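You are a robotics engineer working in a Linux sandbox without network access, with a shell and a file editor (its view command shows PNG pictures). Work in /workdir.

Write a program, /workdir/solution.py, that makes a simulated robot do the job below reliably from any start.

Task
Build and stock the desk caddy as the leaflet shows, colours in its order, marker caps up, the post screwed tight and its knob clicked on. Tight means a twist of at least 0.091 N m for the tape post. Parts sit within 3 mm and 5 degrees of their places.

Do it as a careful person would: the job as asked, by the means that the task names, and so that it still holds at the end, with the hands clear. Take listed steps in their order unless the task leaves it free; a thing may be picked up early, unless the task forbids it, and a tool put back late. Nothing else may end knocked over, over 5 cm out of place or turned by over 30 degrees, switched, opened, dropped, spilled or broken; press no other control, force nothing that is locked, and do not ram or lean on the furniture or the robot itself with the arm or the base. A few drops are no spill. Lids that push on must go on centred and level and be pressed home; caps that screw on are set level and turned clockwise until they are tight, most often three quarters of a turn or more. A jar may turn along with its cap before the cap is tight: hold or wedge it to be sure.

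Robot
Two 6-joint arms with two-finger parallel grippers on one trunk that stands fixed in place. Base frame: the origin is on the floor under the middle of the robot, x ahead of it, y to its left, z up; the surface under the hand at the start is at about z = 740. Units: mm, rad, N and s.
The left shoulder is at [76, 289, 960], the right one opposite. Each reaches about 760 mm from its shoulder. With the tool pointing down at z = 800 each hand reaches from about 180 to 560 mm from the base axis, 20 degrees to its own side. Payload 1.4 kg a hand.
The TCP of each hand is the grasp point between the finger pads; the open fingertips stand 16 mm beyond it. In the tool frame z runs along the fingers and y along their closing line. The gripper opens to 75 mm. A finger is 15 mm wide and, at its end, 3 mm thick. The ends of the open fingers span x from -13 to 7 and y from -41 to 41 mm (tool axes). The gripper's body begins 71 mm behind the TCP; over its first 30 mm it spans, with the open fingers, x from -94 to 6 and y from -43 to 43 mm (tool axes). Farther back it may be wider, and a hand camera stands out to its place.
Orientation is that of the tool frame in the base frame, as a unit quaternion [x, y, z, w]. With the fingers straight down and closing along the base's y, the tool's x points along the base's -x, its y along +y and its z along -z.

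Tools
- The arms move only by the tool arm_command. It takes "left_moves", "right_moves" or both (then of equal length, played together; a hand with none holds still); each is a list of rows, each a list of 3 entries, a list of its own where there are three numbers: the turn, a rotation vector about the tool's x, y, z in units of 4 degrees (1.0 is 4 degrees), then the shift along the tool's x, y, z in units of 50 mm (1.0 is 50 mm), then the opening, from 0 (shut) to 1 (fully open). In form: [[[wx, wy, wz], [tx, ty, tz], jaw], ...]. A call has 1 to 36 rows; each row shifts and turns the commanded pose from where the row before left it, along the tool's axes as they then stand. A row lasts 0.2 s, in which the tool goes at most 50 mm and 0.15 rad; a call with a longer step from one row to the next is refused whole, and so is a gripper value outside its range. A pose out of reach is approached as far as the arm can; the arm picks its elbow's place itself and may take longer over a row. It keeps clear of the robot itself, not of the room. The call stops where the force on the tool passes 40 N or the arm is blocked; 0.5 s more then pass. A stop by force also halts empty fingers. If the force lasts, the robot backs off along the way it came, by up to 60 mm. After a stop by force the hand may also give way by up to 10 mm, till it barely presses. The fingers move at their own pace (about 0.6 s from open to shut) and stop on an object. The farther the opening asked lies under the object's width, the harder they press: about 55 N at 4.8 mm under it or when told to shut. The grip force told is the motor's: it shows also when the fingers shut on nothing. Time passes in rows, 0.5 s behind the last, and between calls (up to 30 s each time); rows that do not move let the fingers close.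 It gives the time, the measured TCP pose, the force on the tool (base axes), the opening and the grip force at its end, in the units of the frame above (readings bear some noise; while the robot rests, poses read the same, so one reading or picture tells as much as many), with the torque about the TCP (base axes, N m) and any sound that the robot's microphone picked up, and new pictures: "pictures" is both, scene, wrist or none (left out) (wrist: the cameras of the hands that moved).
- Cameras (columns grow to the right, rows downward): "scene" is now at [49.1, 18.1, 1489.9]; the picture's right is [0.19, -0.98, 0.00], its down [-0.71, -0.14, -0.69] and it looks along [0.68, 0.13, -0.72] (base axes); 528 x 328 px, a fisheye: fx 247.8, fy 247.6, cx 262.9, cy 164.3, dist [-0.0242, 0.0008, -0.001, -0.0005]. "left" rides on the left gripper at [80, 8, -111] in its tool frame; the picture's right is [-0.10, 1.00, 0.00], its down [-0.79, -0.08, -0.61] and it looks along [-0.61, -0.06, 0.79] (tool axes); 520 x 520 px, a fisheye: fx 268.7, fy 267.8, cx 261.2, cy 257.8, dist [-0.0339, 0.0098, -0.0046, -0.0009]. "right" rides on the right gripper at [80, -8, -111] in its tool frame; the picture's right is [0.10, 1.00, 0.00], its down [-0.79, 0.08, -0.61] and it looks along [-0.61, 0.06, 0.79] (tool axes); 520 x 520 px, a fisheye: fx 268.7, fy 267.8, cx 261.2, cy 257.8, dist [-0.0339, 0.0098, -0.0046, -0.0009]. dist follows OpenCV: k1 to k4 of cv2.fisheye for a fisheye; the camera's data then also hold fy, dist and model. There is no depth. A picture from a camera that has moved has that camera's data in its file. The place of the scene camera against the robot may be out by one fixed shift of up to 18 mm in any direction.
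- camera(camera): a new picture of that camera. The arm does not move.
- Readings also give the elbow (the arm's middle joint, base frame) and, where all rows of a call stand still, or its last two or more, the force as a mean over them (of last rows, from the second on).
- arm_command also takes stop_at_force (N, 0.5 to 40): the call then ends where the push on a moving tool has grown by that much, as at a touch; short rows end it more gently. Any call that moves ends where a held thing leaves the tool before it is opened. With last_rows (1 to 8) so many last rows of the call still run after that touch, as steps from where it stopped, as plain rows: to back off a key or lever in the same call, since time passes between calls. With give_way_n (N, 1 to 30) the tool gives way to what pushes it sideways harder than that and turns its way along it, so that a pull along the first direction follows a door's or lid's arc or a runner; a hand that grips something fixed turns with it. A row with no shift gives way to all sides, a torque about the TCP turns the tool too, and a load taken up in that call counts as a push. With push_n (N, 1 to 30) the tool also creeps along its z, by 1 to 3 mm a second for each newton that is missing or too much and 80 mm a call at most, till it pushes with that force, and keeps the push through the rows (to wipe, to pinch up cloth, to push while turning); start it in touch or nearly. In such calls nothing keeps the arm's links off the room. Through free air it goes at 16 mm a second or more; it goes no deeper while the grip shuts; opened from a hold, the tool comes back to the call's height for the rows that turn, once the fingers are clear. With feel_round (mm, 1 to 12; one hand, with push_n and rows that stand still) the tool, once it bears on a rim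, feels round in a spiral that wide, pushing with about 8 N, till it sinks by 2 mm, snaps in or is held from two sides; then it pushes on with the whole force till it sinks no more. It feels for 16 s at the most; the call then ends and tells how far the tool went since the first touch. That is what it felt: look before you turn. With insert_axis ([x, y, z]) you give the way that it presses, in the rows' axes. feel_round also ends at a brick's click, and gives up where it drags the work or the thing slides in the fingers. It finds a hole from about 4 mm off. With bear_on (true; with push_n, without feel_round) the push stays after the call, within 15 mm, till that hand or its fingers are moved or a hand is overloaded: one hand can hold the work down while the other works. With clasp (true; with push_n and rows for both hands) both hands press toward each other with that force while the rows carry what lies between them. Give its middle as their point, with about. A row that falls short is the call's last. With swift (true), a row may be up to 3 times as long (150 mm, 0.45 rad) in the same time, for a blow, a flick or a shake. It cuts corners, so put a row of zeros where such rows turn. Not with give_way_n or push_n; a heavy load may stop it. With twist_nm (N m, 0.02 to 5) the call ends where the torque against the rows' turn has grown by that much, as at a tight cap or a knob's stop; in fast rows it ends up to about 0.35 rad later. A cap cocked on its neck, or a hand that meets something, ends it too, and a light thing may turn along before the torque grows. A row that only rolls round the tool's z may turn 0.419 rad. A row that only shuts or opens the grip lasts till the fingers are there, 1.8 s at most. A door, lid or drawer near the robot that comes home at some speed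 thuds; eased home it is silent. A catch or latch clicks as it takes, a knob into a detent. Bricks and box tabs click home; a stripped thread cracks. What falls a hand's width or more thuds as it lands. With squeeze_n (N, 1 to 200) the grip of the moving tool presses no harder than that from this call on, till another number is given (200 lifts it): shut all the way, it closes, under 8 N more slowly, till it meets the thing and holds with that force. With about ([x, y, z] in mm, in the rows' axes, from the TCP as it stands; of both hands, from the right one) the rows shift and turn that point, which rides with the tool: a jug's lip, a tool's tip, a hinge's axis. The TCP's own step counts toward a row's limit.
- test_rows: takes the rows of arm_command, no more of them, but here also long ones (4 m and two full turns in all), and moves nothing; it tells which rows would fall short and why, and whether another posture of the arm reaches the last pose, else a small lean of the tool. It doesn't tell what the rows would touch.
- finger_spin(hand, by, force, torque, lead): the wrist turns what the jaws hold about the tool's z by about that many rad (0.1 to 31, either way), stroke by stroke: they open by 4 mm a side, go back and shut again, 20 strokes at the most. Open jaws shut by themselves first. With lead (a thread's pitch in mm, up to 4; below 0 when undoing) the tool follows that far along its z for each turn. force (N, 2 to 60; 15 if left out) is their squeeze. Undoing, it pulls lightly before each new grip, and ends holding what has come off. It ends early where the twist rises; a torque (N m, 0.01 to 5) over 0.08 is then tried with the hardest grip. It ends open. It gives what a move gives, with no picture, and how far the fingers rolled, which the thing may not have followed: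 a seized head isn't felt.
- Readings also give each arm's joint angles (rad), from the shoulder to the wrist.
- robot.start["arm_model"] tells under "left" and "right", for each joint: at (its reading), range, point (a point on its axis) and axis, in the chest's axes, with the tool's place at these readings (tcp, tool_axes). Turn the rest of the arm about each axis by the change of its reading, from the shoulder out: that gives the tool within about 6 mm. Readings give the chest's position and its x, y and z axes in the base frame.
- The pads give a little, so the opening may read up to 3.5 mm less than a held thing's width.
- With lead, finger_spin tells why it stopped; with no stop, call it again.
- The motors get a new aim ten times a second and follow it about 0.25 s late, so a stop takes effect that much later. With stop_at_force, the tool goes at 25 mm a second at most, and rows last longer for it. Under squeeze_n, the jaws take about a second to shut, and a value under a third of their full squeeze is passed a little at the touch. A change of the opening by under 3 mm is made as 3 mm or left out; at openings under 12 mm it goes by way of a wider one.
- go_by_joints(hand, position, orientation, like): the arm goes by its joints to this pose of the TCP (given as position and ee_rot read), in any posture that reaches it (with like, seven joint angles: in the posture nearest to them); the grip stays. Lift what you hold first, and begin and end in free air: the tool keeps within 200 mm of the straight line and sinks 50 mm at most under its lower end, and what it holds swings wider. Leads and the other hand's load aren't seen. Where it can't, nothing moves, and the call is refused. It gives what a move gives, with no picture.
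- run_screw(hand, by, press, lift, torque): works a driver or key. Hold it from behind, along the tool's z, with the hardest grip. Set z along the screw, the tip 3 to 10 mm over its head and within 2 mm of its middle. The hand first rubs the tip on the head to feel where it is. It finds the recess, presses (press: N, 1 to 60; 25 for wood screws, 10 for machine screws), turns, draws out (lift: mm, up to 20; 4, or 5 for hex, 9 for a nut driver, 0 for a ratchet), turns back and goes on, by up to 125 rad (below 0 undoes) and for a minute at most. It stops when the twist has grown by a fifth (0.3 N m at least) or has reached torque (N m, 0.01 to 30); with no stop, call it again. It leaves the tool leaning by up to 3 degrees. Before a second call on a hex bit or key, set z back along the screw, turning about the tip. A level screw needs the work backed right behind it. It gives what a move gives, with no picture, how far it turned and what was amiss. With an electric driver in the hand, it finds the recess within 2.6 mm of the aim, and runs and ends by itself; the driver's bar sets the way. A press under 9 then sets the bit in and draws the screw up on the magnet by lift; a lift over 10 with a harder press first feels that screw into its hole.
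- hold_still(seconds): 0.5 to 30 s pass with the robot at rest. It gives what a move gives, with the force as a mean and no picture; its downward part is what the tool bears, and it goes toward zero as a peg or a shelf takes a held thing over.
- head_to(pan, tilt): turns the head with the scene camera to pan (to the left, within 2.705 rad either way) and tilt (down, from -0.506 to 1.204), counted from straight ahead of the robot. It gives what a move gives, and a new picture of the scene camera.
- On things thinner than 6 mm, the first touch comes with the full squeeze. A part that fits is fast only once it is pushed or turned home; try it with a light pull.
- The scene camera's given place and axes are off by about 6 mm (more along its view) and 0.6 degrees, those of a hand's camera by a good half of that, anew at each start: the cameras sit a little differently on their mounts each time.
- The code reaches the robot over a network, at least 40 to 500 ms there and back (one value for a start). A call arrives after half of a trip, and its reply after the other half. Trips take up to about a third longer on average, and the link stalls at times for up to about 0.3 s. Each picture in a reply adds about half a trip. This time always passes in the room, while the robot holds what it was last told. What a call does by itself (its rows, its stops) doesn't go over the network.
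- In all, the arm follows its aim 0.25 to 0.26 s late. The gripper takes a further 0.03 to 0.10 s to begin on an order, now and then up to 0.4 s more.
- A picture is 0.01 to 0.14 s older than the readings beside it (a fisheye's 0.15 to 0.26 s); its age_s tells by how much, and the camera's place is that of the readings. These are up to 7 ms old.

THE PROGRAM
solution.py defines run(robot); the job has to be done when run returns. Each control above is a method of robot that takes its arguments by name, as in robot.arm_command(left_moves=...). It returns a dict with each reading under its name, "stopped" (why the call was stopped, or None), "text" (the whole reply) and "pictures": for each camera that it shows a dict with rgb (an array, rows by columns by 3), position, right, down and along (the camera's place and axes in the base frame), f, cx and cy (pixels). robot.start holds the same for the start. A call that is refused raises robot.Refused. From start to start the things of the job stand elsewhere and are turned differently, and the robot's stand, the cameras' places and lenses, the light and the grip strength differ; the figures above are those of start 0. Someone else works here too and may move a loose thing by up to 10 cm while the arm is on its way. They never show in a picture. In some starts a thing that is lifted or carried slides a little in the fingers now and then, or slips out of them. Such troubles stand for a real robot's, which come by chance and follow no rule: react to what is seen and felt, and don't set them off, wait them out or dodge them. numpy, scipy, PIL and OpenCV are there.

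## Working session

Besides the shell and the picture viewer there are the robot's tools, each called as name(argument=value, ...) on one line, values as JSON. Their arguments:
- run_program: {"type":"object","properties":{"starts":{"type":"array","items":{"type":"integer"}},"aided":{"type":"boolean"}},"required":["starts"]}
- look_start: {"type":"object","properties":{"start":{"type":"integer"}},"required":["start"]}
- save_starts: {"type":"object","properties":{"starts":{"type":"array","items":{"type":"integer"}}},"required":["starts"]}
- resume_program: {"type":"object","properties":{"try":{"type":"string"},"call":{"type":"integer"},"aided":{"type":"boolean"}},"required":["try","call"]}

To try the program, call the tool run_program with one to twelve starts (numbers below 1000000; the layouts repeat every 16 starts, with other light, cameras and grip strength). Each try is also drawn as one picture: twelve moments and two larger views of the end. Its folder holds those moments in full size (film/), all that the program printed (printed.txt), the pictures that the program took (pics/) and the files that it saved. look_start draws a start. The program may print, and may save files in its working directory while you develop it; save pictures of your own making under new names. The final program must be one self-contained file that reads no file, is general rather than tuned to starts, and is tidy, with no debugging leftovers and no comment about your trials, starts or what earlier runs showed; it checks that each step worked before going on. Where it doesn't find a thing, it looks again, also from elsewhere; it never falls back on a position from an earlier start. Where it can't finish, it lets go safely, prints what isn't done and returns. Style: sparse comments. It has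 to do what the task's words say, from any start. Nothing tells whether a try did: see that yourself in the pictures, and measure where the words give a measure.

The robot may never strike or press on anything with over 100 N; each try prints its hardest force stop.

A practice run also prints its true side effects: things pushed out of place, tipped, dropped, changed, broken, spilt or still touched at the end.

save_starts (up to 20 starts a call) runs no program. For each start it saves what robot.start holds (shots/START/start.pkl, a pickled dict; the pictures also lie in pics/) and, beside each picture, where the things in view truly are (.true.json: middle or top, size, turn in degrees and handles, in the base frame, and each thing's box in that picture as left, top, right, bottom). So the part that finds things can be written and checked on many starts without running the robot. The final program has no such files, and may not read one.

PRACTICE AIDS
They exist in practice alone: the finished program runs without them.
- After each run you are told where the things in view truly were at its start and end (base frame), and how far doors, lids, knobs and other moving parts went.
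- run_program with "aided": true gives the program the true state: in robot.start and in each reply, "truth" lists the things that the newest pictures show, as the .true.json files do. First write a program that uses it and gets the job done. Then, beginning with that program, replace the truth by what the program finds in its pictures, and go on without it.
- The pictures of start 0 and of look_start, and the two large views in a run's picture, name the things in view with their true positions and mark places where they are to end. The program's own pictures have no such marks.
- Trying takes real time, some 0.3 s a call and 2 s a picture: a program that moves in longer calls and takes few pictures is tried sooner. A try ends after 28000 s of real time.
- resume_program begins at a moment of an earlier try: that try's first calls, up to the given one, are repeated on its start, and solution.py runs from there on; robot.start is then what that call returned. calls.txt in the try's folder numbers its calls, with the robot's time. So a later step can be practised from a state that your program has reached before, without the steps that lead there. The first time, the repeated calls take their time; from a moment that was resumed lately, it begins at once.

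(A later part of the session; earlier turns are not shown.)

```bash
cd /workdir/dev; cat src/f_arm.py src/i_rig.py src/j_lookout.py
```

```text
# ---------------------------------------------------------------- the arms

FRICTION_BAND = np.array([4.6, 14.5, 8, 5.3, 7.2, 7.4]) * 1e-3
STIFFNESS = np.array([80.0, 80, 80, 40, 15, 15])
OFFSETS, FLEX, PLAY, STAND, WANDER = (slice(6 * i, 6 * i + 6) for i in range(5))
WANDER_SPREAD = np.array([0.08, 0.05, 0.05, 0.1, 0.08, 0.08]) * DEG
BALL_RADIUS = 48.0
BALL = Solid(BALL_RADIUS * unit(grid(*[(-1, 0, 1)] * 3)))


def read_pose(reply, name):
    return frame(reply[name + "_position"], Rotation.from_quat(reply[name + "_ee_rot"]).as_matrix())


def camera_pose(data):
    u, _, vt = np.linalg.svd(np.array([data["right"], data["down"], data["along"]], float).T)
    return frame(data["position"], u @ vt)


class Arm:
    """Where a hand truly is: its joint readings, corrected by errors that the pictures reveal."""

    def __init__(self, world, name, start):
        self.world, self.name, self.side = world, name, 1 if name == "left" else -1
        self.errors = np.zeros(30)
        self.errors[FLEX] = np.array([0, 0.04, 0.04, 0.5, 0.9, 0]) * DEG
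        self.errors[PLAY] = np.array([-0.16, -0.04, 0, 0, -0.04, -0.05]) * DEG
        self.at = world.enrol(self, np.r_[np.array([1, 1, 1, 2.5, 2, 2.5, 0, 0.06, 0.08, 0.25, 0.6, 0.5]) * DEG,
                                          np.full(6, 0.03 * DEG), loose(9, 9, 0.5, 0.01), WANDER_SPREAD])
        self.lag, self.push, self.trim, self.band = np.zeros(6), np.zeros(6), np.zeros(6), FRICTION_BAND
        self.command, self.jaw, self.held, self.grasp, self.berth = read_pose(start, name), FULL_OPENING, None, None, 2.0
        self.q = self.aim = joints_for(self.side, self.command)[0]
        mount = inverse(read_pose(start, name)) @ camera_pose(start["pictures"][name])
        self.camera = Body(world, "camera", None, self, mount, loose(2.8, 2.8, 0.35, 0.35))
        self.fingers = [Body(world, kind, None, self, np.eye(4)) for kind in ("left finger", "right finger")]
        self.palm = Body(world, "palm", None, self, np.eye(4))
        self.read(start)
        world.arms.append(self)

    def read(self, reply):
        q = joints_for(self.side, read_pose(reply, self.name))[0]
        self.lag = np.clip(self.lag + (q - self.q) / 0.003, -1, 1)
        self.unsettle(np.exp(-np.maximum(np.abs(q - self.q) - 0.001, 0) / 0.02))
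        self.q, self.width = q, reply[self.name + "_gripper_width"]
        self.force, self.torque = np.array(reply[self.name + "_force"]), np.array(reply[self.name + "_wrist_torque"])
        self.grip = reply[self.name + "_grip_force"]  #D
        for finger, sign in zip(self.fingers, (-1, 1)):
            finger.local = frame(sign * self.width / 2 * Y)
        self.cached = None

    def unsettle(self, kept, more=1.0):
        at = slice(self.at.start + WANDER.start, self.at.stop)
        self.errors[WANDER] *= kept
        self.world.forget(at, kept * np.ones(6), more * WANDER_SPREAD * np.sqrt(1 - kept ** 2))
        self.cached = None

    def nudge(self, d):
        self.errors += d
        self.cached = None

    def stand(self):
        return frame(shoulder(self.side)) @ motion(self.errors[STAND]) @ frame(-shoulder(self.side))

    def bias(self, q):
        return self.errors[OFFSETS] + self.errors[FLEX] * joint_loads(self.side, q)

    def true_pose(self, q):
        return self.stand() @ linkage(self.side, q + self.bias(q))[0]

    def joints_to(self, T):
        """The angles at which the tool truly has this pose, and the stretch left."""
        q, spare = joints_for(self.side, inverse(self.stand()) @ T)
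        return q - self.bias(q - self.bias(q)), spare

    def state(self):
        if self.cached is None:
            loads = joint_loads(self.side, self.q)
            T, points, axes = linkage(self.side, self.angles() + self.bias(self.q))
            stand = self.stand()
            points, axes = apply(stand, points), axes @ stand[:3, :3].T
            J = np.r_[np.cross(points, axes).T, axes.T]
            self.cached = stand @ T, np.c_[J, J * loads, J * self.lag, adjoint(frame(shoulder(self.side))), J]
        return self.cached

    def pose(self):
        return self.state()[0]

    def jacobian(self):
        J = np.zeros((6, len(self.world.covariance)))
        J[:, self.at] = self.state()[1]
        return J

    def balls(self, q):
        """The centres of balls that cover the links between the shoulder and the hand."""
        _, P, axes = linkage(self.side, q + self.bias(q))
        elbow, wrist, hand = P[..., 2, :], P[..., 3, :], P[..., 4, :]
        fore = (wrist - elbow) + FOREARM[0] * np.cross(axes[..., 2, :], unit(wrist - elbow))
        centres = [P[..., 1, :] + t * (elbow - P[..., 1, :]) for t in (0.4, 0.6, 0.8, 1)] + [wrist, hand]
        centres += [wrist - t * fore for t in (0.2, 0.4, 0.6, 0.8, 1)] + [hand - 65 * self.side * axes[..., 4, :]]
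        return apply(self.stand(), np.stack(centres, -2))

    def solids(self):
        """The convex bodies of the whole arm, each with its owner and pose."""
        hand = [(body, solid, body.pose()) for body in self.fingers + [self.palm] for solid in body.shape.solids]
        return hand + [(self, BALL, frame(centre)) for centre in self.balls(self.q)]

    def blockers(self, picture):
        if picture.camera is self.camera:
            return [entry + (1.5,) for entry in self.solids() if entry[0] is not self and entry[1] not in CAMERA_SOLIDS]
        return [entry + (4.0,) for entry in self.solids()]

    def angles(self):
        """The readings, corrected by the joints' present play."""
        return self.q + self.errors[PLAY] * self.lag + self.errors[WANDER]

    def lead(self, qs, newtons=0.0):
        """The poses to command so that the joints go through these angles in spite of play and friction, pressing down if held up."""
        poses, last = [], self.angles()
        for q in qs:
            self.push = np.where(np.abs(q - last) > 0.0007, np.sign(q - last), 0.6 * self.push)
            self.aim, last = q - self.errors[PLAY] * np.where(np.abs(self.push) == 1, self.push, self.lag) - self.errors[WANDER], q
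            T, points, axes = linkage(self.side, q)
            strain = newtons * np.cross(axes, points - T[:3, 3])[:, 2] / 1000 / STIFFNESS
            poses.append(linkage(self.side, np.clip(self.aim + self.band * self.push + self.trim + strain, JOINT_LOW, JOINT_HIGH))[0])
        return poses

    def learn(self):
        """Adapts the allowance for friction to where a free move has ended."""
        with open("learn.pkl", "ab") as f: pickle.dump((LOG["calls"], self.side, self.aim, self.q, self.push, self.band, self.trim), f)  #D
        miss = np.clip(self.aim - self.q, -0.01, 0.01) * (np.abs(self.push) == 1)
        self.band = np.clip(self.band + 0.04 * miss * self.push, 0.5 * FRICTION_BAND, 2 * FRICTION_BAND)
        self.trim += 0.04 * miss

    def rows(self, poses):
        """The rows that take the command through these poses."""
        rows = []
        for T in poses:
            start, step = self.command, twist(inverse(self.command) @ T)
            count = int(max(norm(step[:3]) / 49, norm(step[3:]) / 0.147)) + 1
            for k in range(count):
                following = blend(start, T, (k + 1) / count)
                step, self.command = twist(inverse(self.command) @ following), following
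                rows.append([(step[3:] / (4 * DEG)).tolist(), (step[:3] / 50).tolist(), self.jaw / FULL_OPENING])
        return rows
# ---------------------------------------------------------------- the robot

HEAD_TILT = 1.05


def tool_pose(side, place, yaw=0.0, lean=0.0, roll=0.0):
    """A pose of the left hand, or its mirror image for the right: turned, leaning forward and rolled by so many degrees."""
    return frame(np.multiply(place, (1, side, 1)), rot(Z, side * yaw * DEG) @ rot(Y, -lean * DEG) @ rot(X, -side * roll * DEG) @ DOWN)


ASIDE = ((190, 500, 1010), 50)


class Rig:
    """Moves the arms and takes pictures, keeping the estimate up to date."""

    def __init__(self, robot):
        self.robot, self.world = robot, World()
        self.arms = [Arm(self.world, name, robot.start) for name in ("left", "right")]
        self.head, self.sounds = None, ""

    def call(self, tool, **arguments):
        reply = getattr(self.robot, tool)(**arguments)
        odd(tool, reply); record(self, tool, reply)  #D
        self.sounds += str(reply.get("heard")) * ("heard" in reply)
        for arm in self.arms:
            arm.read(reply)
        if reply["stopped"]:
            for arm in self.arms:
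                if arm.name + "_moves" in arguments:
                    self.lose_command(arm)
        for arm in self.arms:
            if arm.held and (arm.width < arm.grasp.width / 2 - 1 or "left the tool" in str(reply["stopped"]) and arm.name + "_moves" in arguments):
                thing, arm.held = arm.held, None
                thing.parent, thing.local, thing.known = None, thing.pose(), False
                raise Trouble(f"the {thing} has slipped out of the hand")
        return reply

    def lose_command(self, arm):
        """After a stop the robot goes on from about where the hand is."""
        arm.command = linkage(arm.side, arm.q)[0]

    def other(self, arm):
        return self.arms[arm is self.arms[0]]

    def look(self, arm=None):
        """Takes in a picture of a hand's camera, or of the head's."""
        if arm:
            reply = self.call("arm_command", **{arm.name + "_moves": arm.rows([arm.command])}, pictures="wrist")
            picture = Picture(reply["pictures"][arm.name], arm.camera)
        else:
            data = self.call("head_to", pan=0, tilt=HEAD_TILT)["pictures"]["scene"]
            self.head = self.head or Body(self.world, "camera", None, None, camera_pose(data), loose(11, 11, 0.6, 0.6))
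            picture = Picture(data, self.head)
        snap(self, picture)  #D
        self.world.look(picture)
        show(self, picture)  #D
        return picture

    def sync(self, arm):
        """Makes the commanded pose exactly known again; the hand has to be in free air."""
        here = linkage(arm.side, np.clip(arm.q + arm.trim, JOINT_LOW + 0.01, JOINT_HIGH - 0.01))[0]
        try:
            self.call("go_by_joints", hand=arm.name, position=here[:3, 3].tolist(), orientation=Rotation.from_matrix(here[:3, :3]).as_quat().tolist())
            arm.command, arm.push = here, np.zeros(6)
        except self.robot.Refused as e:
            note("sync refused", e)  #D
            pass

    def play(self, arm, rows, **options):
        """Runs rows; False if the robot has stopped them."""
        for i in range(0, len(rows), 36):
            if self.call("arm_command", **{arm.name + "_moves": rows[i:i + 36]}, **options)["stopped"]:
                return False
        return True

    def follow(self, arm, qs, free=True, newtons=0.0):
        """Takes the joints through a series of angles, one row each."""
        done = self.play(arm, arm.rows(arm.lead(qs, newtons)) + arm.rows([arm.command]))
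        if done and free and np.abs(arm.aim - arm.q).max() > 0.06:
            note("SHORT", (arm.aim - arm.q) * 1000)  #D
            self.lose_command(arm)
            arm.berth += 4
            return False
        if done and free:
            arm.learn()
        return done

    def trace(self, arm, tools, free=True, newtons=0.0):
        return self.follow(arm, arm.joints_to(np.array(tools))[0], free, newtons)

    def line(self, arm, tool, stride=12.0, free=True):
        """Moves the tool straight to a pose, slowing down at the end."""
        start = arm.pose()
        step = twist(inverse(start) @ tool)
        length = max(norm(step[:3]), 250 * norm(step[3:]), 0.1)
        left = np.r_[np.arange(9, length, stride)[::-1], 5, 2.5, 1, 0]
        return self.trace(arm, [blend(tool, start, t) for t in left[left < length] / length], free)

    def settle(self, arm, tool):
        for tolerance in (1.5, 2, 3, 6):
            if not self.line(arm, tool, 8):
                break
            note("   settle", arm.pose()[:3, 3] - tool[:3, 3])  #D
            if norm(arm.pose()[:3, 3] - tool[:3, 3]) < tolerance:
                return
        raise Trouble(f"the {arm.name} hand has met something")

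    def bodies(self, arm):
        """The convex bodies that go with a hand as it moves."""
        load = carried(arm.held, arm.held.local) if arm.held else []
        return hand_solids(arm.width if arm.held else max(arm.width, arm.jaw)) + load

    def travel(self, arm, tool):
        """Takes the tool to a pose, round everything in the way."""
        self.sync(arm)
        goal, other = arm.joints_to(tool)[0], self.other(arm)
        path = plan_path(arm, goal, self.bodies(arm))
        if path is None and not self.is_aside(other):
            self.step_aside(other)
            path = plan_path(arm, goal, self.bodies(arm))
        if path is None:
            raise Trouble(f"no free way for the {arm.name} hand")
        ending = goal + np.outer((0.45, 0.2, 0.07, 0), np.r_[[arm.angles()], path][-2] - goal)
        if not self.follow(arm, np.r_[path[:-1], ending]):
            raise Trouble(f"the {arm.name} hand was stopped on its way")

    def is_aside(self, arm):
        return norm(arm.pose()[:3, 3] - tool_pose(arm.side, *ASIDE)[:3, 3]) < 40

    def step_aside(self, arm):
        if not self.is_aside(arm):
            self.sync(arm)
            path = plan_path(arm, arm.joints_to(tool_pose(arm.side, *ASIDE))[0], self.bodies(arm))
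            if path is None or not self.follow(arm, path):
                raise Trouble(f"the {arm.name} hand can't get out of the way")

    def set_jaw(self, arm, opening, squeeze=200):
        arm.jaw = float(opening)
        self.play(arm, arm.rows([arm.command] * (5 if squeeze < 200 else 2)), squeeze_n=squeeze)

    def relax(self, arm):
        """Takes the command back to where the hand is, so that it presses on nothing."""
        arm.push = np.zeros(6)
        self.play(arm, arm.rows([linkage(arm.side, arm.q + arm.trim)[0]]))
# ---------------------------------------------------------------- keeping track of things

SURVEY = (((340, 430, 960), 10, 0, 0), ((470, 400, 960), -15, 22, 10), ((440, 170, 990), 15, 20, -10), ((330, 170, 950), -35, 0, 0))
LANDMARKS = ("leaflet", "base", "long rack", "cross rack", "marker rack", "plate")
IN_RACK = loose(0.5, 0.1, 0.5, 0.3)
RACKS = {
    "long wall": ("long rack", "teal", grid([0], LONG_RACK, [RACK_FLOOR]), 11.3),
    "cross wall": ("cross rack", "cream", grid([0], CROSS_RACK, [RACK_FLOOR]), 11.0),
    "marker": ("marker rack", MARKER_COLOURS, grid(MARKER_RACK, [0], [RACK_FLOOR]), 30.3),
}


class Site(namedtuple("Site", "parent local entries")):
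    """A place for a thing, on another or on the table, and the heights over it at which the thing has to find its way in."""

    def pose(self):
        return self.local if self.parent is None else self.parent.pose() @ self.local

    def axes(self):
        return (np.eye(4) if self.parent is None else self.parent.pose()) @ frame(self.local[:3, 3])

    def off_by(self, offsets):
        """The poses of a thing that is off this place by some motions, given in upright axes."""
        return self.axes() @ offsets @ frame(R=self.local[:3, :3])

    def offset(self, thing):
        return inverse(self.axes()) @ thing.pose() @ frame(R=self.local[:3, :3].T)

    def raised(self, height):
        return Site(self.parent, shifted(self.local, height * Z), tuple(entry - height for entry in self.entries))

    def turned(self, symmetry):
        return self._replace(local=self.local @ symmetry)

    def error(self, thing):
        """How far a thing is from here, in mm and degrees."""
        offsets = inverse(self.pose() @ SYMMETRIES[thing.kind]) @ thing.pose()
        offset = offsets[np.argmax(offsets[:, 0, 0])]
        tilt = angle_between(offset[:3, 2], Z) if len(offsets) > 2 else norm(rotvec(offset[:3, :3]))
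        return norm(apply(offset, thing.shape.centre) - thing.shape.centre), tilt / DEG

    def holds(self, thing, mm=3.0, degrees=5.0):
        return thing.known and np.all(np.less(self.error(thing), (mm, degrees)))


def seen(thing):
    """Whether the last picture shows a thing beyond doubt. Shade hides colours, but a groove has the edges of a wall."""
    match = thing.match
    return match is not None and match.fits and (match.colour > 0.08 or match.edges > 0.6 and thing.kind != "long wall")


class Lookout(Rig):
    def __init__(self, robot):
        super().__init__(robot)
        add, self.berths = self.world.add, {}
        for kind, colour in (("leaflet", "white"), ("base", "wood"), ("plate", "wood"), ("post", "wood"), ("knob", "teal"),
                             *[("memo", MEMO_COLOURS)] * 2, *[("roll", ROLL_COLOURS + ("grey",))] * 4):
            add(kind, colour)
        for kind, (rack, colour, places, depth) in RACKS.items():
            rack = add(rack, "grey")
            self.berths[kind] = [Site(rack, frame(place) @ turn, (depth,)) for place in places for turn in SPINS[::12 if kind == "long wall" else 24]]
            for place in places:
                add(kind, colour, rack, frame(place), IN_RACK).site = Site(rack, frame(place), (depth,))
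        self.base = self.things("base")[0]

    def things(self, kind, colour=None):
        return [thing for thing in self.world.things if thing.kind == kind and colour in (None, thing.colour)]

    def survey(self):
        for arm in self.arms:
            self.step_aside(arm)
        pictures = [self.look()]
        search = Search(self.world, pictures)
        for kind in LANDMARKS:
            search.find(self.things(kind), USUAL_RESTS[kind])
        self.world.look(pictures[0])
        for arm in self.arms:
            for view, arm.jaw in zip(SURVEY, (FULL_OPENING, 35, 35, FULL_OPENING)):
                self.travel(arm, tool_pose(arm.side, *view))
                pictures.append(self.look(arm))
            self.step_aside(arm)
        search = Search(self.world, pictures)
        for kind in LANDMARKS + ("memo", "knob", "post", "roll"):
            if not all(thing.known for thing in self.things(kind)):
                search.find(self.things(kind), USUAL_RESTS[kind])
        for wall in self.things("long wall"):
            search.choose(wall, [wall.local, wall.local @ SPINS[12]])
        for kind, colours in (("roll", ROLL_COLOURS), ("memo", MEMO_COLOURS), ("marker", MARKER_COLOURS)):
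            search.name_colours([thing for thing in self.things(kind) if thing.known], colours)

    def views(self, point, count):
        """Free hands, and poses in which their cameras see a place from different sides."""
        turns = np.array([tool_pose(1, (0, 0, 0), yaw, lean) for yaw in range(-180, 180, 20) for lean in (0, 20, 40)])
        options = []
        for arm in self.arms:
            if not arm.held:
                eye = arm.camera.local[:3, 3]
                tools = np.concatenate([shifted(turns, point - turns[:, :3, :3] @ (eye + far * unit((-0.3, 0, 0.95)))) for far in (270, 340)])
                eases, qs = ease(arm, tools)
                use = np.flatnonzero((eases > 0.1) & (tools[:, 2, 3] > TABLE + 140))
                gaps = Obstacles(arm, other_arm=False).gaps(qs[use], hand_solids(FULL_OPENING)) if len(use) else []
                options += [(eases[i] - norm(apply(tools[i], eye) - point) / 150, arm, tools[i], unit(apply(tools[i], eye) - point))
                            for i, gap in zip(use, gaps) if gap > 20]
        chosen = []
        for _ in range(count if options else 0):
            chosen.append(max(options, key=lambda o: o[0] + 3 * min((norm(o[3] - c[3]) for c in chosen), default=0)))
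        return sorted([view[1:3] for view in chosen], key=lambda view: view[0].side)

    def inspect(self, point, count=3):
        pictures = []
        for arm, tool in self.views(point, count):
            arm.jaw = FULL_OPENING
            self.travel(arm, tool)
            pictures.append(self.look(arm))
        return pictures

    def find_again(self, thing, sites=()):
        """Looks for a thing that is not where it was: first near there, then all over the table."""
        last = np.append(thing.centre()[:2], TABLE + 20)
        sites = [*sites, *self.berths.get(thing.kind, [])]
        rests = USUAL_RESTS.get(thing.kind, []) + OTHER_RESTS.get(thing.kind, [])
        pictures = []
        for points, area in (([last], (last[:2] - 150, last[:2] + 150)), (grid((300, 520), (-420, -140, 140, 420), [TABLE]), WORK_AREA)):
            for point in points:
                pictures += self.inspect(point, 3 if len(points) == 1 else 1)
            for arm in self.arms:
                self.step_aside(arm)
            pictures.append(self.look())
            search = Search(self.world, pictures)
            search.find([thing], rests, area, [site.pose() for site in sites if site.parent.known])
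            note("find again", thing, np.array(search.last), thing.known and thing.pose()[:3])  #D
            if thing.known:
                for site in sites:
                    if site.holds(thing):
                        thing.put(site.parent, site.local, loose(1, 1.5, 1.5, 1.5))
                        thing.site = site
                return
        raise Trouble(f"the {thing} is nowhere to be seen")
```

```bash
cd /workdir/dev; cat src/k_handler.py src/l_job.py; cat full.py
```

```text
# ---------------------------------------------------------------- taking, carrying and setting down

SQUEEZE = {"long wall": 200, "cross wall": 200, "plate": 30, "post": 200, "knob": 200, "roll": 15, "memo": 15, "marker": 20}
SPARE, OVER, HOVER = 12.0, 4.0, 14.0
Plan = namedtuple("Plan", "score arm thing grasp stopover")


def circling(count, radius, per_turn=8):
    a = np.arange(count) * 2 * np.pi / per_turn
    return np.c_[np.cos(a), np.sin(a)] * np.reshape(radius, (-1, 1))


class Handler(Lookout):
    def lift_of(self, thing):
        """How far a thing has to be lifted to be free."""
        return 25 + (thing.site.entries[0] if thing.site and thing.parent is thing.site.parent else 0)

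    def source(self, arm, thing):
        return Station(arm, thing, thing.pose(), self.lift_of(thing))

    def target(self, arm, thing, site):
        return Station(arm, thing, site.pose(), site.entries[0] + OVER + HOVER, SPARE)

    def stopovers(self, thing):
        """Free places where a thing can stand to be taken anew, the best first."""
        obstacles = Obstacles(self.arms[0], thing.family(), other_arm=False).points
        spots = grid(np.arange(270, 520, 30), np.arange(-440, 441, 40))
        room = cKDTree(obstacles[obstacles[:, 2] < TABLE + 100, :2]).query(spots)[0] - thing.shape.radius
        merit = np.minimum(room, 70) - 0.2 * np.abs(np.min([norm(spots - shoulder(side)[:2]) for side in (1, -1)], 0) - 320)
        sites = [site for site in self.berths.get(thing.kind, []) if not any(site.holds(t, 10, 200) for t in self.things(thing.kind))]
        for _ in range(8 * (thing.kind not in RACKS)):
            i = np.argmax(merit)
            if room[i] > 20:
                for rest, turns in USUAL_RESTS[thing.kind]:
                    sites += [Site(None, flat(*spots[i], 0, turn) @ rest, (0.0,)) for turn in np.arange(0, max(turns[-1] - 0.01, 0.01), np.pi / 4)]
            merit[norm(spots - spots[i]) < 90] = -np.inf
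        return sites

    def plan(self, things, site):
        """The best way to get one of some like things to a site: in one go, or else by way of a stopover."""
        loaded = [arm for arm in self.arms if arm.held in things]
        plans, grasps = [], GRASPS[things[0].kind]
        for arm, thing in product(self.arms, () if loaded else things):
            score, grasp = best_grasp([self.source(arm, thing), self.target(arm, thing, site)], grasps)
            plans.append(Plan(score, arm, thing, grasp, None))
        if not any(plan.grasp for plan in plans):
            for thing in [arm.held for arm in loaded] or things:
                sources, targets = [self.source(arm, thing) for arm in self.arms], [self.target(arm, thing, site) for arm in self.arms]
                for stopover in self.stopovers(thing):
                    onward = max(best_grasp([Station(t.arm, thing, stopover.pose(), 25 + stopover.entries[0]), t], grasps)[0] for t in targets)
                    for arm, source in zip(self.arms, sources):
                        if not loaded or arm.held:
                            stations = [self.target(arm, thing, stopover)] + [source] * (not loaded)
                            score, grasp = best_grasp(stations, [self.hold_of(arm)] if loaded else grasps)
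                            way = norm(stopover.pose()[:2, 3] - [thing.pose()[:2, 3], site.pose()[:2, 3]]).sum()
                            plans.append(Plan(score + max(onward, -5) - way / 600, arm, thing, grasp, stopover))
        plans = [plan for plan in plans if plan.grasp]
        if not plans:
            raise Trouble(f"no hand can bring the {things[0]}")
        return max(plans, key=lambda plan: plan.score)

    def hold_of(self, arm):
        return arm.grasp._replace(tool=inverse(arm.held.local), slack=3.0)

    def fetch(self, things, site):
        """Gets one of some like things into a hand so that it can go to a site; gives the hand, and the site turned to suit it."""
        for _ in range(5):
            for arm in self.arms:
                if arm.held in things:
                    reach = self.target(arm, arm.held, site).reach(self.hold_of(arm))
                    if reach:
                        return arm, site.turned(reach.symmetry)
            _, arm, thing, grasp, stopover = plan = self.plan(things, site)
            note("plan", thing, arm.name, plan.score, "lean", np.degrees(np.arccos(-grasp.tool[2, 2])), grasp.tool[:3, 3], stopover and stopover.pose()[:3, 3])  #D
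            if not arm.held:
                self.pick(arm, thing, grasp)
            reach = stopover and self.target(arm, thing, stopover).reach(self.hold_of(arm))
            if reach:
                self.lower(arm, stopover.turned(reach.symmetry))
                self.release(arm, stopover.turned(reach.symmetry))
        raise Trouble(f"the {things[0]} can't be had the right way")

    def sight(self, arm, thing, spread):
        """Checks in a new picture where a thing is."""
        root = thing.root()
        root.loosen(spread)
        picture = self.look(arm)
        if thing.match and not seen(thing):
            root.loosen(loose(10, 1, 0, 8))
            self.world.look(picture)
        note("  sight", thing, thing.match)  #D
        if not seen(thing):
            lost = thing if seen(root) else root
            lost.known = False
            raise Trouble(f"the {lost} is not where it was")

    def pick(self, arm, thing, grasp):
        lift = self.lift_of(thing)
        self.grab(arm, thing, grasp)
        self.line(arm, shifted(arm.pose(), lift * Z), 8)
        self.loosen_grip(arm, 1.5)
        self.look(arm)
        note("  held", thing.match, "width", arm.width, twist(thing.local @ grasp.tool) / loose(1, 1, 1, 1))  #D

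    def grab(self, arm, thing, grasp, lift=None):
        reach = self.source(arm, thing).reach(grasp)
        thing.local = thing.local @ reach.symmetry
        self.step_aside(self.other(arm))
        arm.jaw = grasp.opening
        self.travel(arm, shifted(reach.tool, max(32, self.lift_of(thing)) * Z))
        self.sight(arm, thing, loose(4, 0.5, 0, 3))
        self.line(arm, shifted(thing.pose() @ grasp.tool, 12 * Z), 8)
        self.sight(arm, thing, loose(0.7, 0.3, 0, 0.3))
        self.settle(arm, thing.pose() @ grasp.tool)
        note("  at grasp", twist(inverse(thing.pose() @ grasp.tool) @ arm.pose()) / loose(1, 1, 1, 1))  #D
        self.shut_on(arm, thing, grasp)
        local = inverse(arm.pose()) @ thing.pose()
        pad = apply(local, apply(grasp.tool, PAD))
        local = shifted(turned(local, np.cross(local[:3, :3] @ grasp.tool[:3, 1], Y), pad), -pad[1] * Y)
        thing.root().loosen(loose(2, 0, 0, 1.5))
        thing.put(arm, local, np.zeros(6))
        arm.held, arm.grasp = thing, grasp

    def shut_on(self, arm, thing, grasp):
        self.set_jaw(arm, 0, SQUEEZE[thing.kind])
        note("  width", arm.width, "grip", arm.grip)  #D
        if not -4.2 < arm.width - grasp.width < 2.5:
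            self.set_jaw(arm, grasp.opening)
            thing.known = False
            raise Trouble(f"the {thing} is not in the grip")

    def loosen_grip(self, arm, scale):
        """Allows for a held thing having slid and turned between the pads."""
        arm.held.loosen(scale * np.array([1, 0.15, 1, 0.25 * DEG, 1.5 * DEG, 0.25 * DEG]), PAD)

    def guide(self, arm, site, offsets):
        """Moves the held thing through poses that are given as offsets from its site."""
        if not self.trace(arm, site.off_by(np.array(offsets)) @ inverse(arm.held.local), free=False):
            raise Trouble(f"the {arm.held} has met something")

    def approach(self, arm, site, offset):
        """Brings the held thing to a pose over its site, by sight."""
        thing = arm.held
        self.travel(arm, site.off_by(shifted(offset, HOVER * Z)) @ inverse(thing.local))
        for scale in (1, 0.15):
            self.loosen_grip(arm, 2 * scale)
            if site.parent:
                self.sight(arm, site.parent, scale * loose(4, 1, 0.1, 3))
            else:
                self.look(arm)
            note("  approach", thing.match, twist(inverse(offset) @ site.offset(arm.held)) / loose(1, 1, 1, 1), "grip", twist(thing.local @ arm.grasp.tool) / loose(1, 1, 1, 1))  #D
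            self.line(arm, site.off_by(offset) @ inverse(thing.local), 6)
        note("  ready", twist(inverse(offset) @ site.offset(arm.held)) / loose(1, 1, 1, 1))  #D

    def report(self, arm, site, tag):  #D
        note("  " + tag, twist(site.offset(arm.held)) / loose(1, 1, 1, 1), "force", arm.force)  #D

    def descend(self, arm, site, height):
        """Takes the held thing straight down to a height over its site, in stages."""
        now = site.offset(arm.held)[2, 3]
        for stage in np.array_split(np.append(np.arange(now - 4, height, -4), height), int(abs(now - height) / 22) + 1):
            self.guide(arm, site, [frame(z * Z) for z in stage])
            if site.offset(arm.held)[2, 3] > max(stage[-1], 0) + 5:
                raise Trouble(f"the {arm.held} is held up")

    def enter(self, arm, site, entry, stance=np.eye(4), point=np.zeros(3)):
        """Lowers a point of the held thing past a height, circling so that it finds its way."""
        aim = np.zeros(2)
        for radius in (1.3, 1.3, 2, 2, 3, 3):
            offsets = aim + circling(17, radius * np.sin(np.linspace(0.3, np.pi, 17)))
            self.guide(arm, site, [shifted(stance, (*xy, z)) for xy, z in zip(offsets, np.linspace(entry + 2, entry - 6, 17))])
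            miss = apply(site.offset(arm.held), point) - apply(stance, point)
            note("  entry", entry, miss, arm.force)  #D
            if miss[2] < entry - 2.5:
                return
            aim = np.clip(aim - 0.5 * miss[:2], -4, 4)
        raise Trouble(f"the {arm.held} does not go in")

    def lower(self, arm, site, press=3.5):
        """Takes the held thing to a site and lowers it in."""
        self.approach(arm, site, frame((site.entries[0] + OVER) * Z))
        for entry in site.entries:
            if site.offset(arm.held)[2, 3] > entry + 7:
                self.descend(arm, site, entry + 2)
            if entry:
                self.enter(arm, site, entry)
        self.descend(arm, site, -press)
        self.report(arm, site, "down")  #D

    def check_seat(self, arm, site):
        if site.parent:
            site.parent.loosen(loose(3, 0, 0, 1.5))
        self.loosen_grip(arm, 1.5)
        self.look(arm)
        self.report(arm, site, "seen")  #D
        if not site.holds(arm.held, 3.5, 4):
            raise Trouble(f"the {arm.held} does not sit right")

    def release(self, arm, site):
        thing = arm.held
        self.relax(arm)
        arm.held, thing.site = None, site
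        thing.put(site.parent, site.local, loose(1, 1.5, 1, 1) if site.parent else loose(1, 0.15, 0.1, 1))
        thing.root().loosen(loose(2, 0, 0, 1))
        self.set_jaw(arm, min(FULL_OPENING, arm.grasp.width + SPARE))
        self.line(arm, shifted(arm.pose(), 40 * Z), 8)
        self.sight(arm, thing, loose(0.5, 0, 0, 0.3))
        note("  released", twist(inverse(site.pose()) @ thing.pose()) / loose(1, 1, 1, 1))  #D

    def recover(self):
        """Takes the hands out of touch with whatever they were working on."""
        for arm in self.arms:
            if arm.pose()[2, 3] < TABLE + 210 and not self.is_aside(arm):
                self.relax(arm)
                low = apply(arm.held.pose(), arm.held.shape.points)[:, 2].min() if arm.held else arm.pose()[2, 3] - 16
                tools = np.array([shifted(arm.pose(), h * Z) for h in np.arange(0, max(TABLE + 100 - low, 20), 6)])
                self.trace(arm, tools[:1 + np.cumprod(ease(arm, tools[1:])[0] > -0.15).sum()], free=False)
# ---------------------------------------------------------------- the job

PLATE_X, PLATE_Z = GROOVE_X + (SLOTS[2] + SLOTS[3]) / 2, GROOVE_FLOOR + WALL_TOP - 6.3
POST_Z, KNOB_Z, THREAD = BASE_TOP - POST_FOOT, 75.0, 4.3
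Step = namedtuple("Step", "kind colour site insert slide", defaults=[0.0])


class Job(Handler):
    def __init__(self, robot):
        super().__init__(robot)
        self.placed = []

    def insist(self, task, *arguments):
        for attempt in range(8):
            try:
                return task(*arguments)
            except Trouble as trouble:
                note("TROUBLE", trouble)  #D
                self.recover()
                if attempt == 7:
                    raise

    def install(self, step):
        things = [thing for thing in self.things(step.kind, step.colour) if thing not in self.placed]
        for thing in [self.base] + [t.root() for t in things] + things:
            if not thing.known:
                self.find_again(thing, [step.site] * (thing in things))
        arm, site = self.fetch(things, step.site.raised(step.slide))
        thing = arm.held
        step.insert(arm, site)
        site = site.raised(-step.slide)
        self.release(arm, site)
        if not site.holds(thing):
            raise Trouble(f"the {thing} does not sit right")
        self.placed.append(thing)

    def corner_first(self, arm, site):
        """Sets one corner of a long wall into its groove, slides it to the end and lets the rest follow."""
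        depth = site.entries[0]
        end = -np.sign(apply(inverse(arm.held.local), arm.camera.local[:3, 3])[0])

        def cornered(inward, aside, height, tilt):
            return shifted(turned(np.eye(4), end * tilt * DEG * Y, 93.5 * end * X), (-end * inward, aside, height))
        self.approach(arm, site, cornered(5, 0, depth + OVER, 3.5))
        self.enter(arm, site, depth, cornered(5, 0, 0, 3.5), 93.5 * end * X)
        self.guide(arm, site, [cornered(inward, 0, -0.5, 3.5) for inward in np.linspace(4, -2.5, 6)]
                   + [cornered(-2.5 + 2.5 * t, 0.8 * np.sin(8 * np.pi * t), -3 * t, 3.5 * (1 - t)) for t in np.linspace(0, 1, 25)])
        self.report(arm, site, "level")  #D
        self.check_seat(arm, site)

    def straight_in(self, arm, site):
        self.lower(arm, site)
        self.check_seat(arm, site)

    def click_on(self, arm, site):
        self.sounds = ""
        self.lower(arm, site, -2)
        q = arm.angles()
        for newtons in range(6, 48, 4):
            pressed = self.follow(arm, [q, q], False, newtons)
            self.report(arm, site, f"press {newtons}")  #D
            if "snap" in self.sounds or "click" in self.sounds:
                return
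            if not pressed:
                break
        raise Trouble("the knob has not clicked")

    def stroke(self, arm, post, grasp, tools, piece, newtons, limit):
        """Grips the post, turns it till the twist passes a limit, lets go and turns back; gives the twists on the way."""
        foot, twists = post.pose()[:3, 3], []
        self.sync(arm)
        self.settle(arm, shifted(tools[0], foot))
        self.shut_on(arm, post, grasp)
        foot = np.append(foot[:2], (arm.pose() @ inverse(grasp.tool))[2, 3])
        self.trace(arm, shifted(tools[[0, 0]], foot), False, newtons)
        for i in range(1, len(tools), piece):
            self.trace(arm, shifted(tools[i:i + piece], foot), False, newtons)
            twists.append(arm.torque[2])
            aside = (apply(arm.pose(), PAD) - foot) * (1, 1, 0)
            if twists[-1] > limit or norm(aside) > 6:
                break
        note("  twists", np.array(twists) * 100, "aside", aside, "force", arm.force)  #D
        self.relax(arm)
        self.set_jaw(arm, grasp.opening)
        self.trace(arm, shifted(tools[:i + piece][::-1], foot + aside))
        post.loosen(loose(0.1, 0.7, 0.1, 0))
        self.base.loosen(loose(0, 0, 0, 5), foot)
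        self.sight(arm, self.base, loose(3, 0, 0, 1))
        return twists

    def screw_tight(self):
        """Turns the post till two strokes running meet a firm twist. Pressing down keeps the base from turning along."""
        post = self.things("post")[0]
        arm, grasp, tools = best_arc(self.arms, post)
        note("arc", arm.name, "lean", np.degrees(np.arccos(-grasp.tool[2, 2])), len(tools))  #D
        self.step_aside(self.other(arm))
        arm.jaw = grasp.opening
        self.travel(arm, shifted(tools[0], post.pose()[:3, 3] + 32 * Z))
        self.sight(arm, self.base, loose(2, 0, 0, 1))
        free, firm = [0.08] * 3, 0
        for _ in range(60):
            near, limit = post.local[2, 3] < POST_Z + 1.3, np.median(free) + 0.22
            before = yaw_of(self.base.pose())  #D
            twists = self.stroke(arm, post, grasp, tools, 1 if near else 4, 15 if near else 4, limit)
            note("  post", post.local[:3, 3], "base", self.base.pose()[:3, 3], "dragged", wrap(before - yaw_of(self.base.pose())) / DEG)  #D
            free += twists[:-3]
            firm = firm + 1 if twists[-1] > limit and (not firm or len(twists) < 4) else 0
            if firm == 2:
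                self.line(arm, shifted(arm.pose(), 40 * Z), 8)
                return
        raise Trouble("the post does not get tight")

    def steps(self):
        def at(x, y, z, *entries, yaw=0.0):
            return Site(self.base, flat(x, y, z, yaw), entries)
        far_first = sorted((GROOVE_Y, -GROOVE_Y), key=lambda y: -apply(self.base.pose(), y * Y)[0])
        steps = [Step("long wall", None, at(GROOVE_X, y, GROOVE_FLOOR, BASE_TOP - GROOVE_FLOOR), self.corner_first) for y in far_first]
        steps += [Step("cross wall", None, at(GROOVE_X + x, 0, BASE_TOP, 50.8, 25.6, yaw=np.pi / 2), self.straight_in) for x in SLOTS]
        steps.append(Step("plate", None, at(PLATE_X, 0, PLATE_Z, 21.3, 13, 6.3), self.straight_in))
        steps.append(Step("post", None, at(STUD_X, 0, POST_Z + THREAD, 10), self.straight_in))
        for i, colour in enumerate(ROLL_COLOURS):
            z = BASE_TOP + i * ROLL_HEIGHT
            steps.append(Step("roll", colour, at(STUD_X, 0, z, POST_Z + POST_LENGTH - z), self.straight_in, ROLL_HEIGHT * (i == 0)))
        steps.append(Step("knob", None, at(STUD_X, 0, KNOB_Z, 14, 11), self.click_on))
        steps += [Step("memo", colour, at(GROOVE_X + (a + b) / 2, 0, BASE_TOP, 65.8, 50.8), self.straight_in) for colour, a, b in zip(MEMO_COLOURS, SLOTS, SLOTS[1:])]
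        return steps + [Step("marker", colour, at(PLATE_X + x, 0, BASE_TOP, 60.5), self.straight_in) for colour, x in zip(MARKER_COLOURS, HOLES)]
import sys; sys.path.insert(0,'/workdir/dev')
from lib import *
def run(robot):
    job,first=begin(robot)
    job.survey(); checkpoint(job,0)
    for i,step in enumerate(job.steps()):
        job.insist(job.install,step); checkpoint(job,i+1)
        if step.kind=='post': job.insist(job.screw_tight); checkpoint(job,'tight')
```

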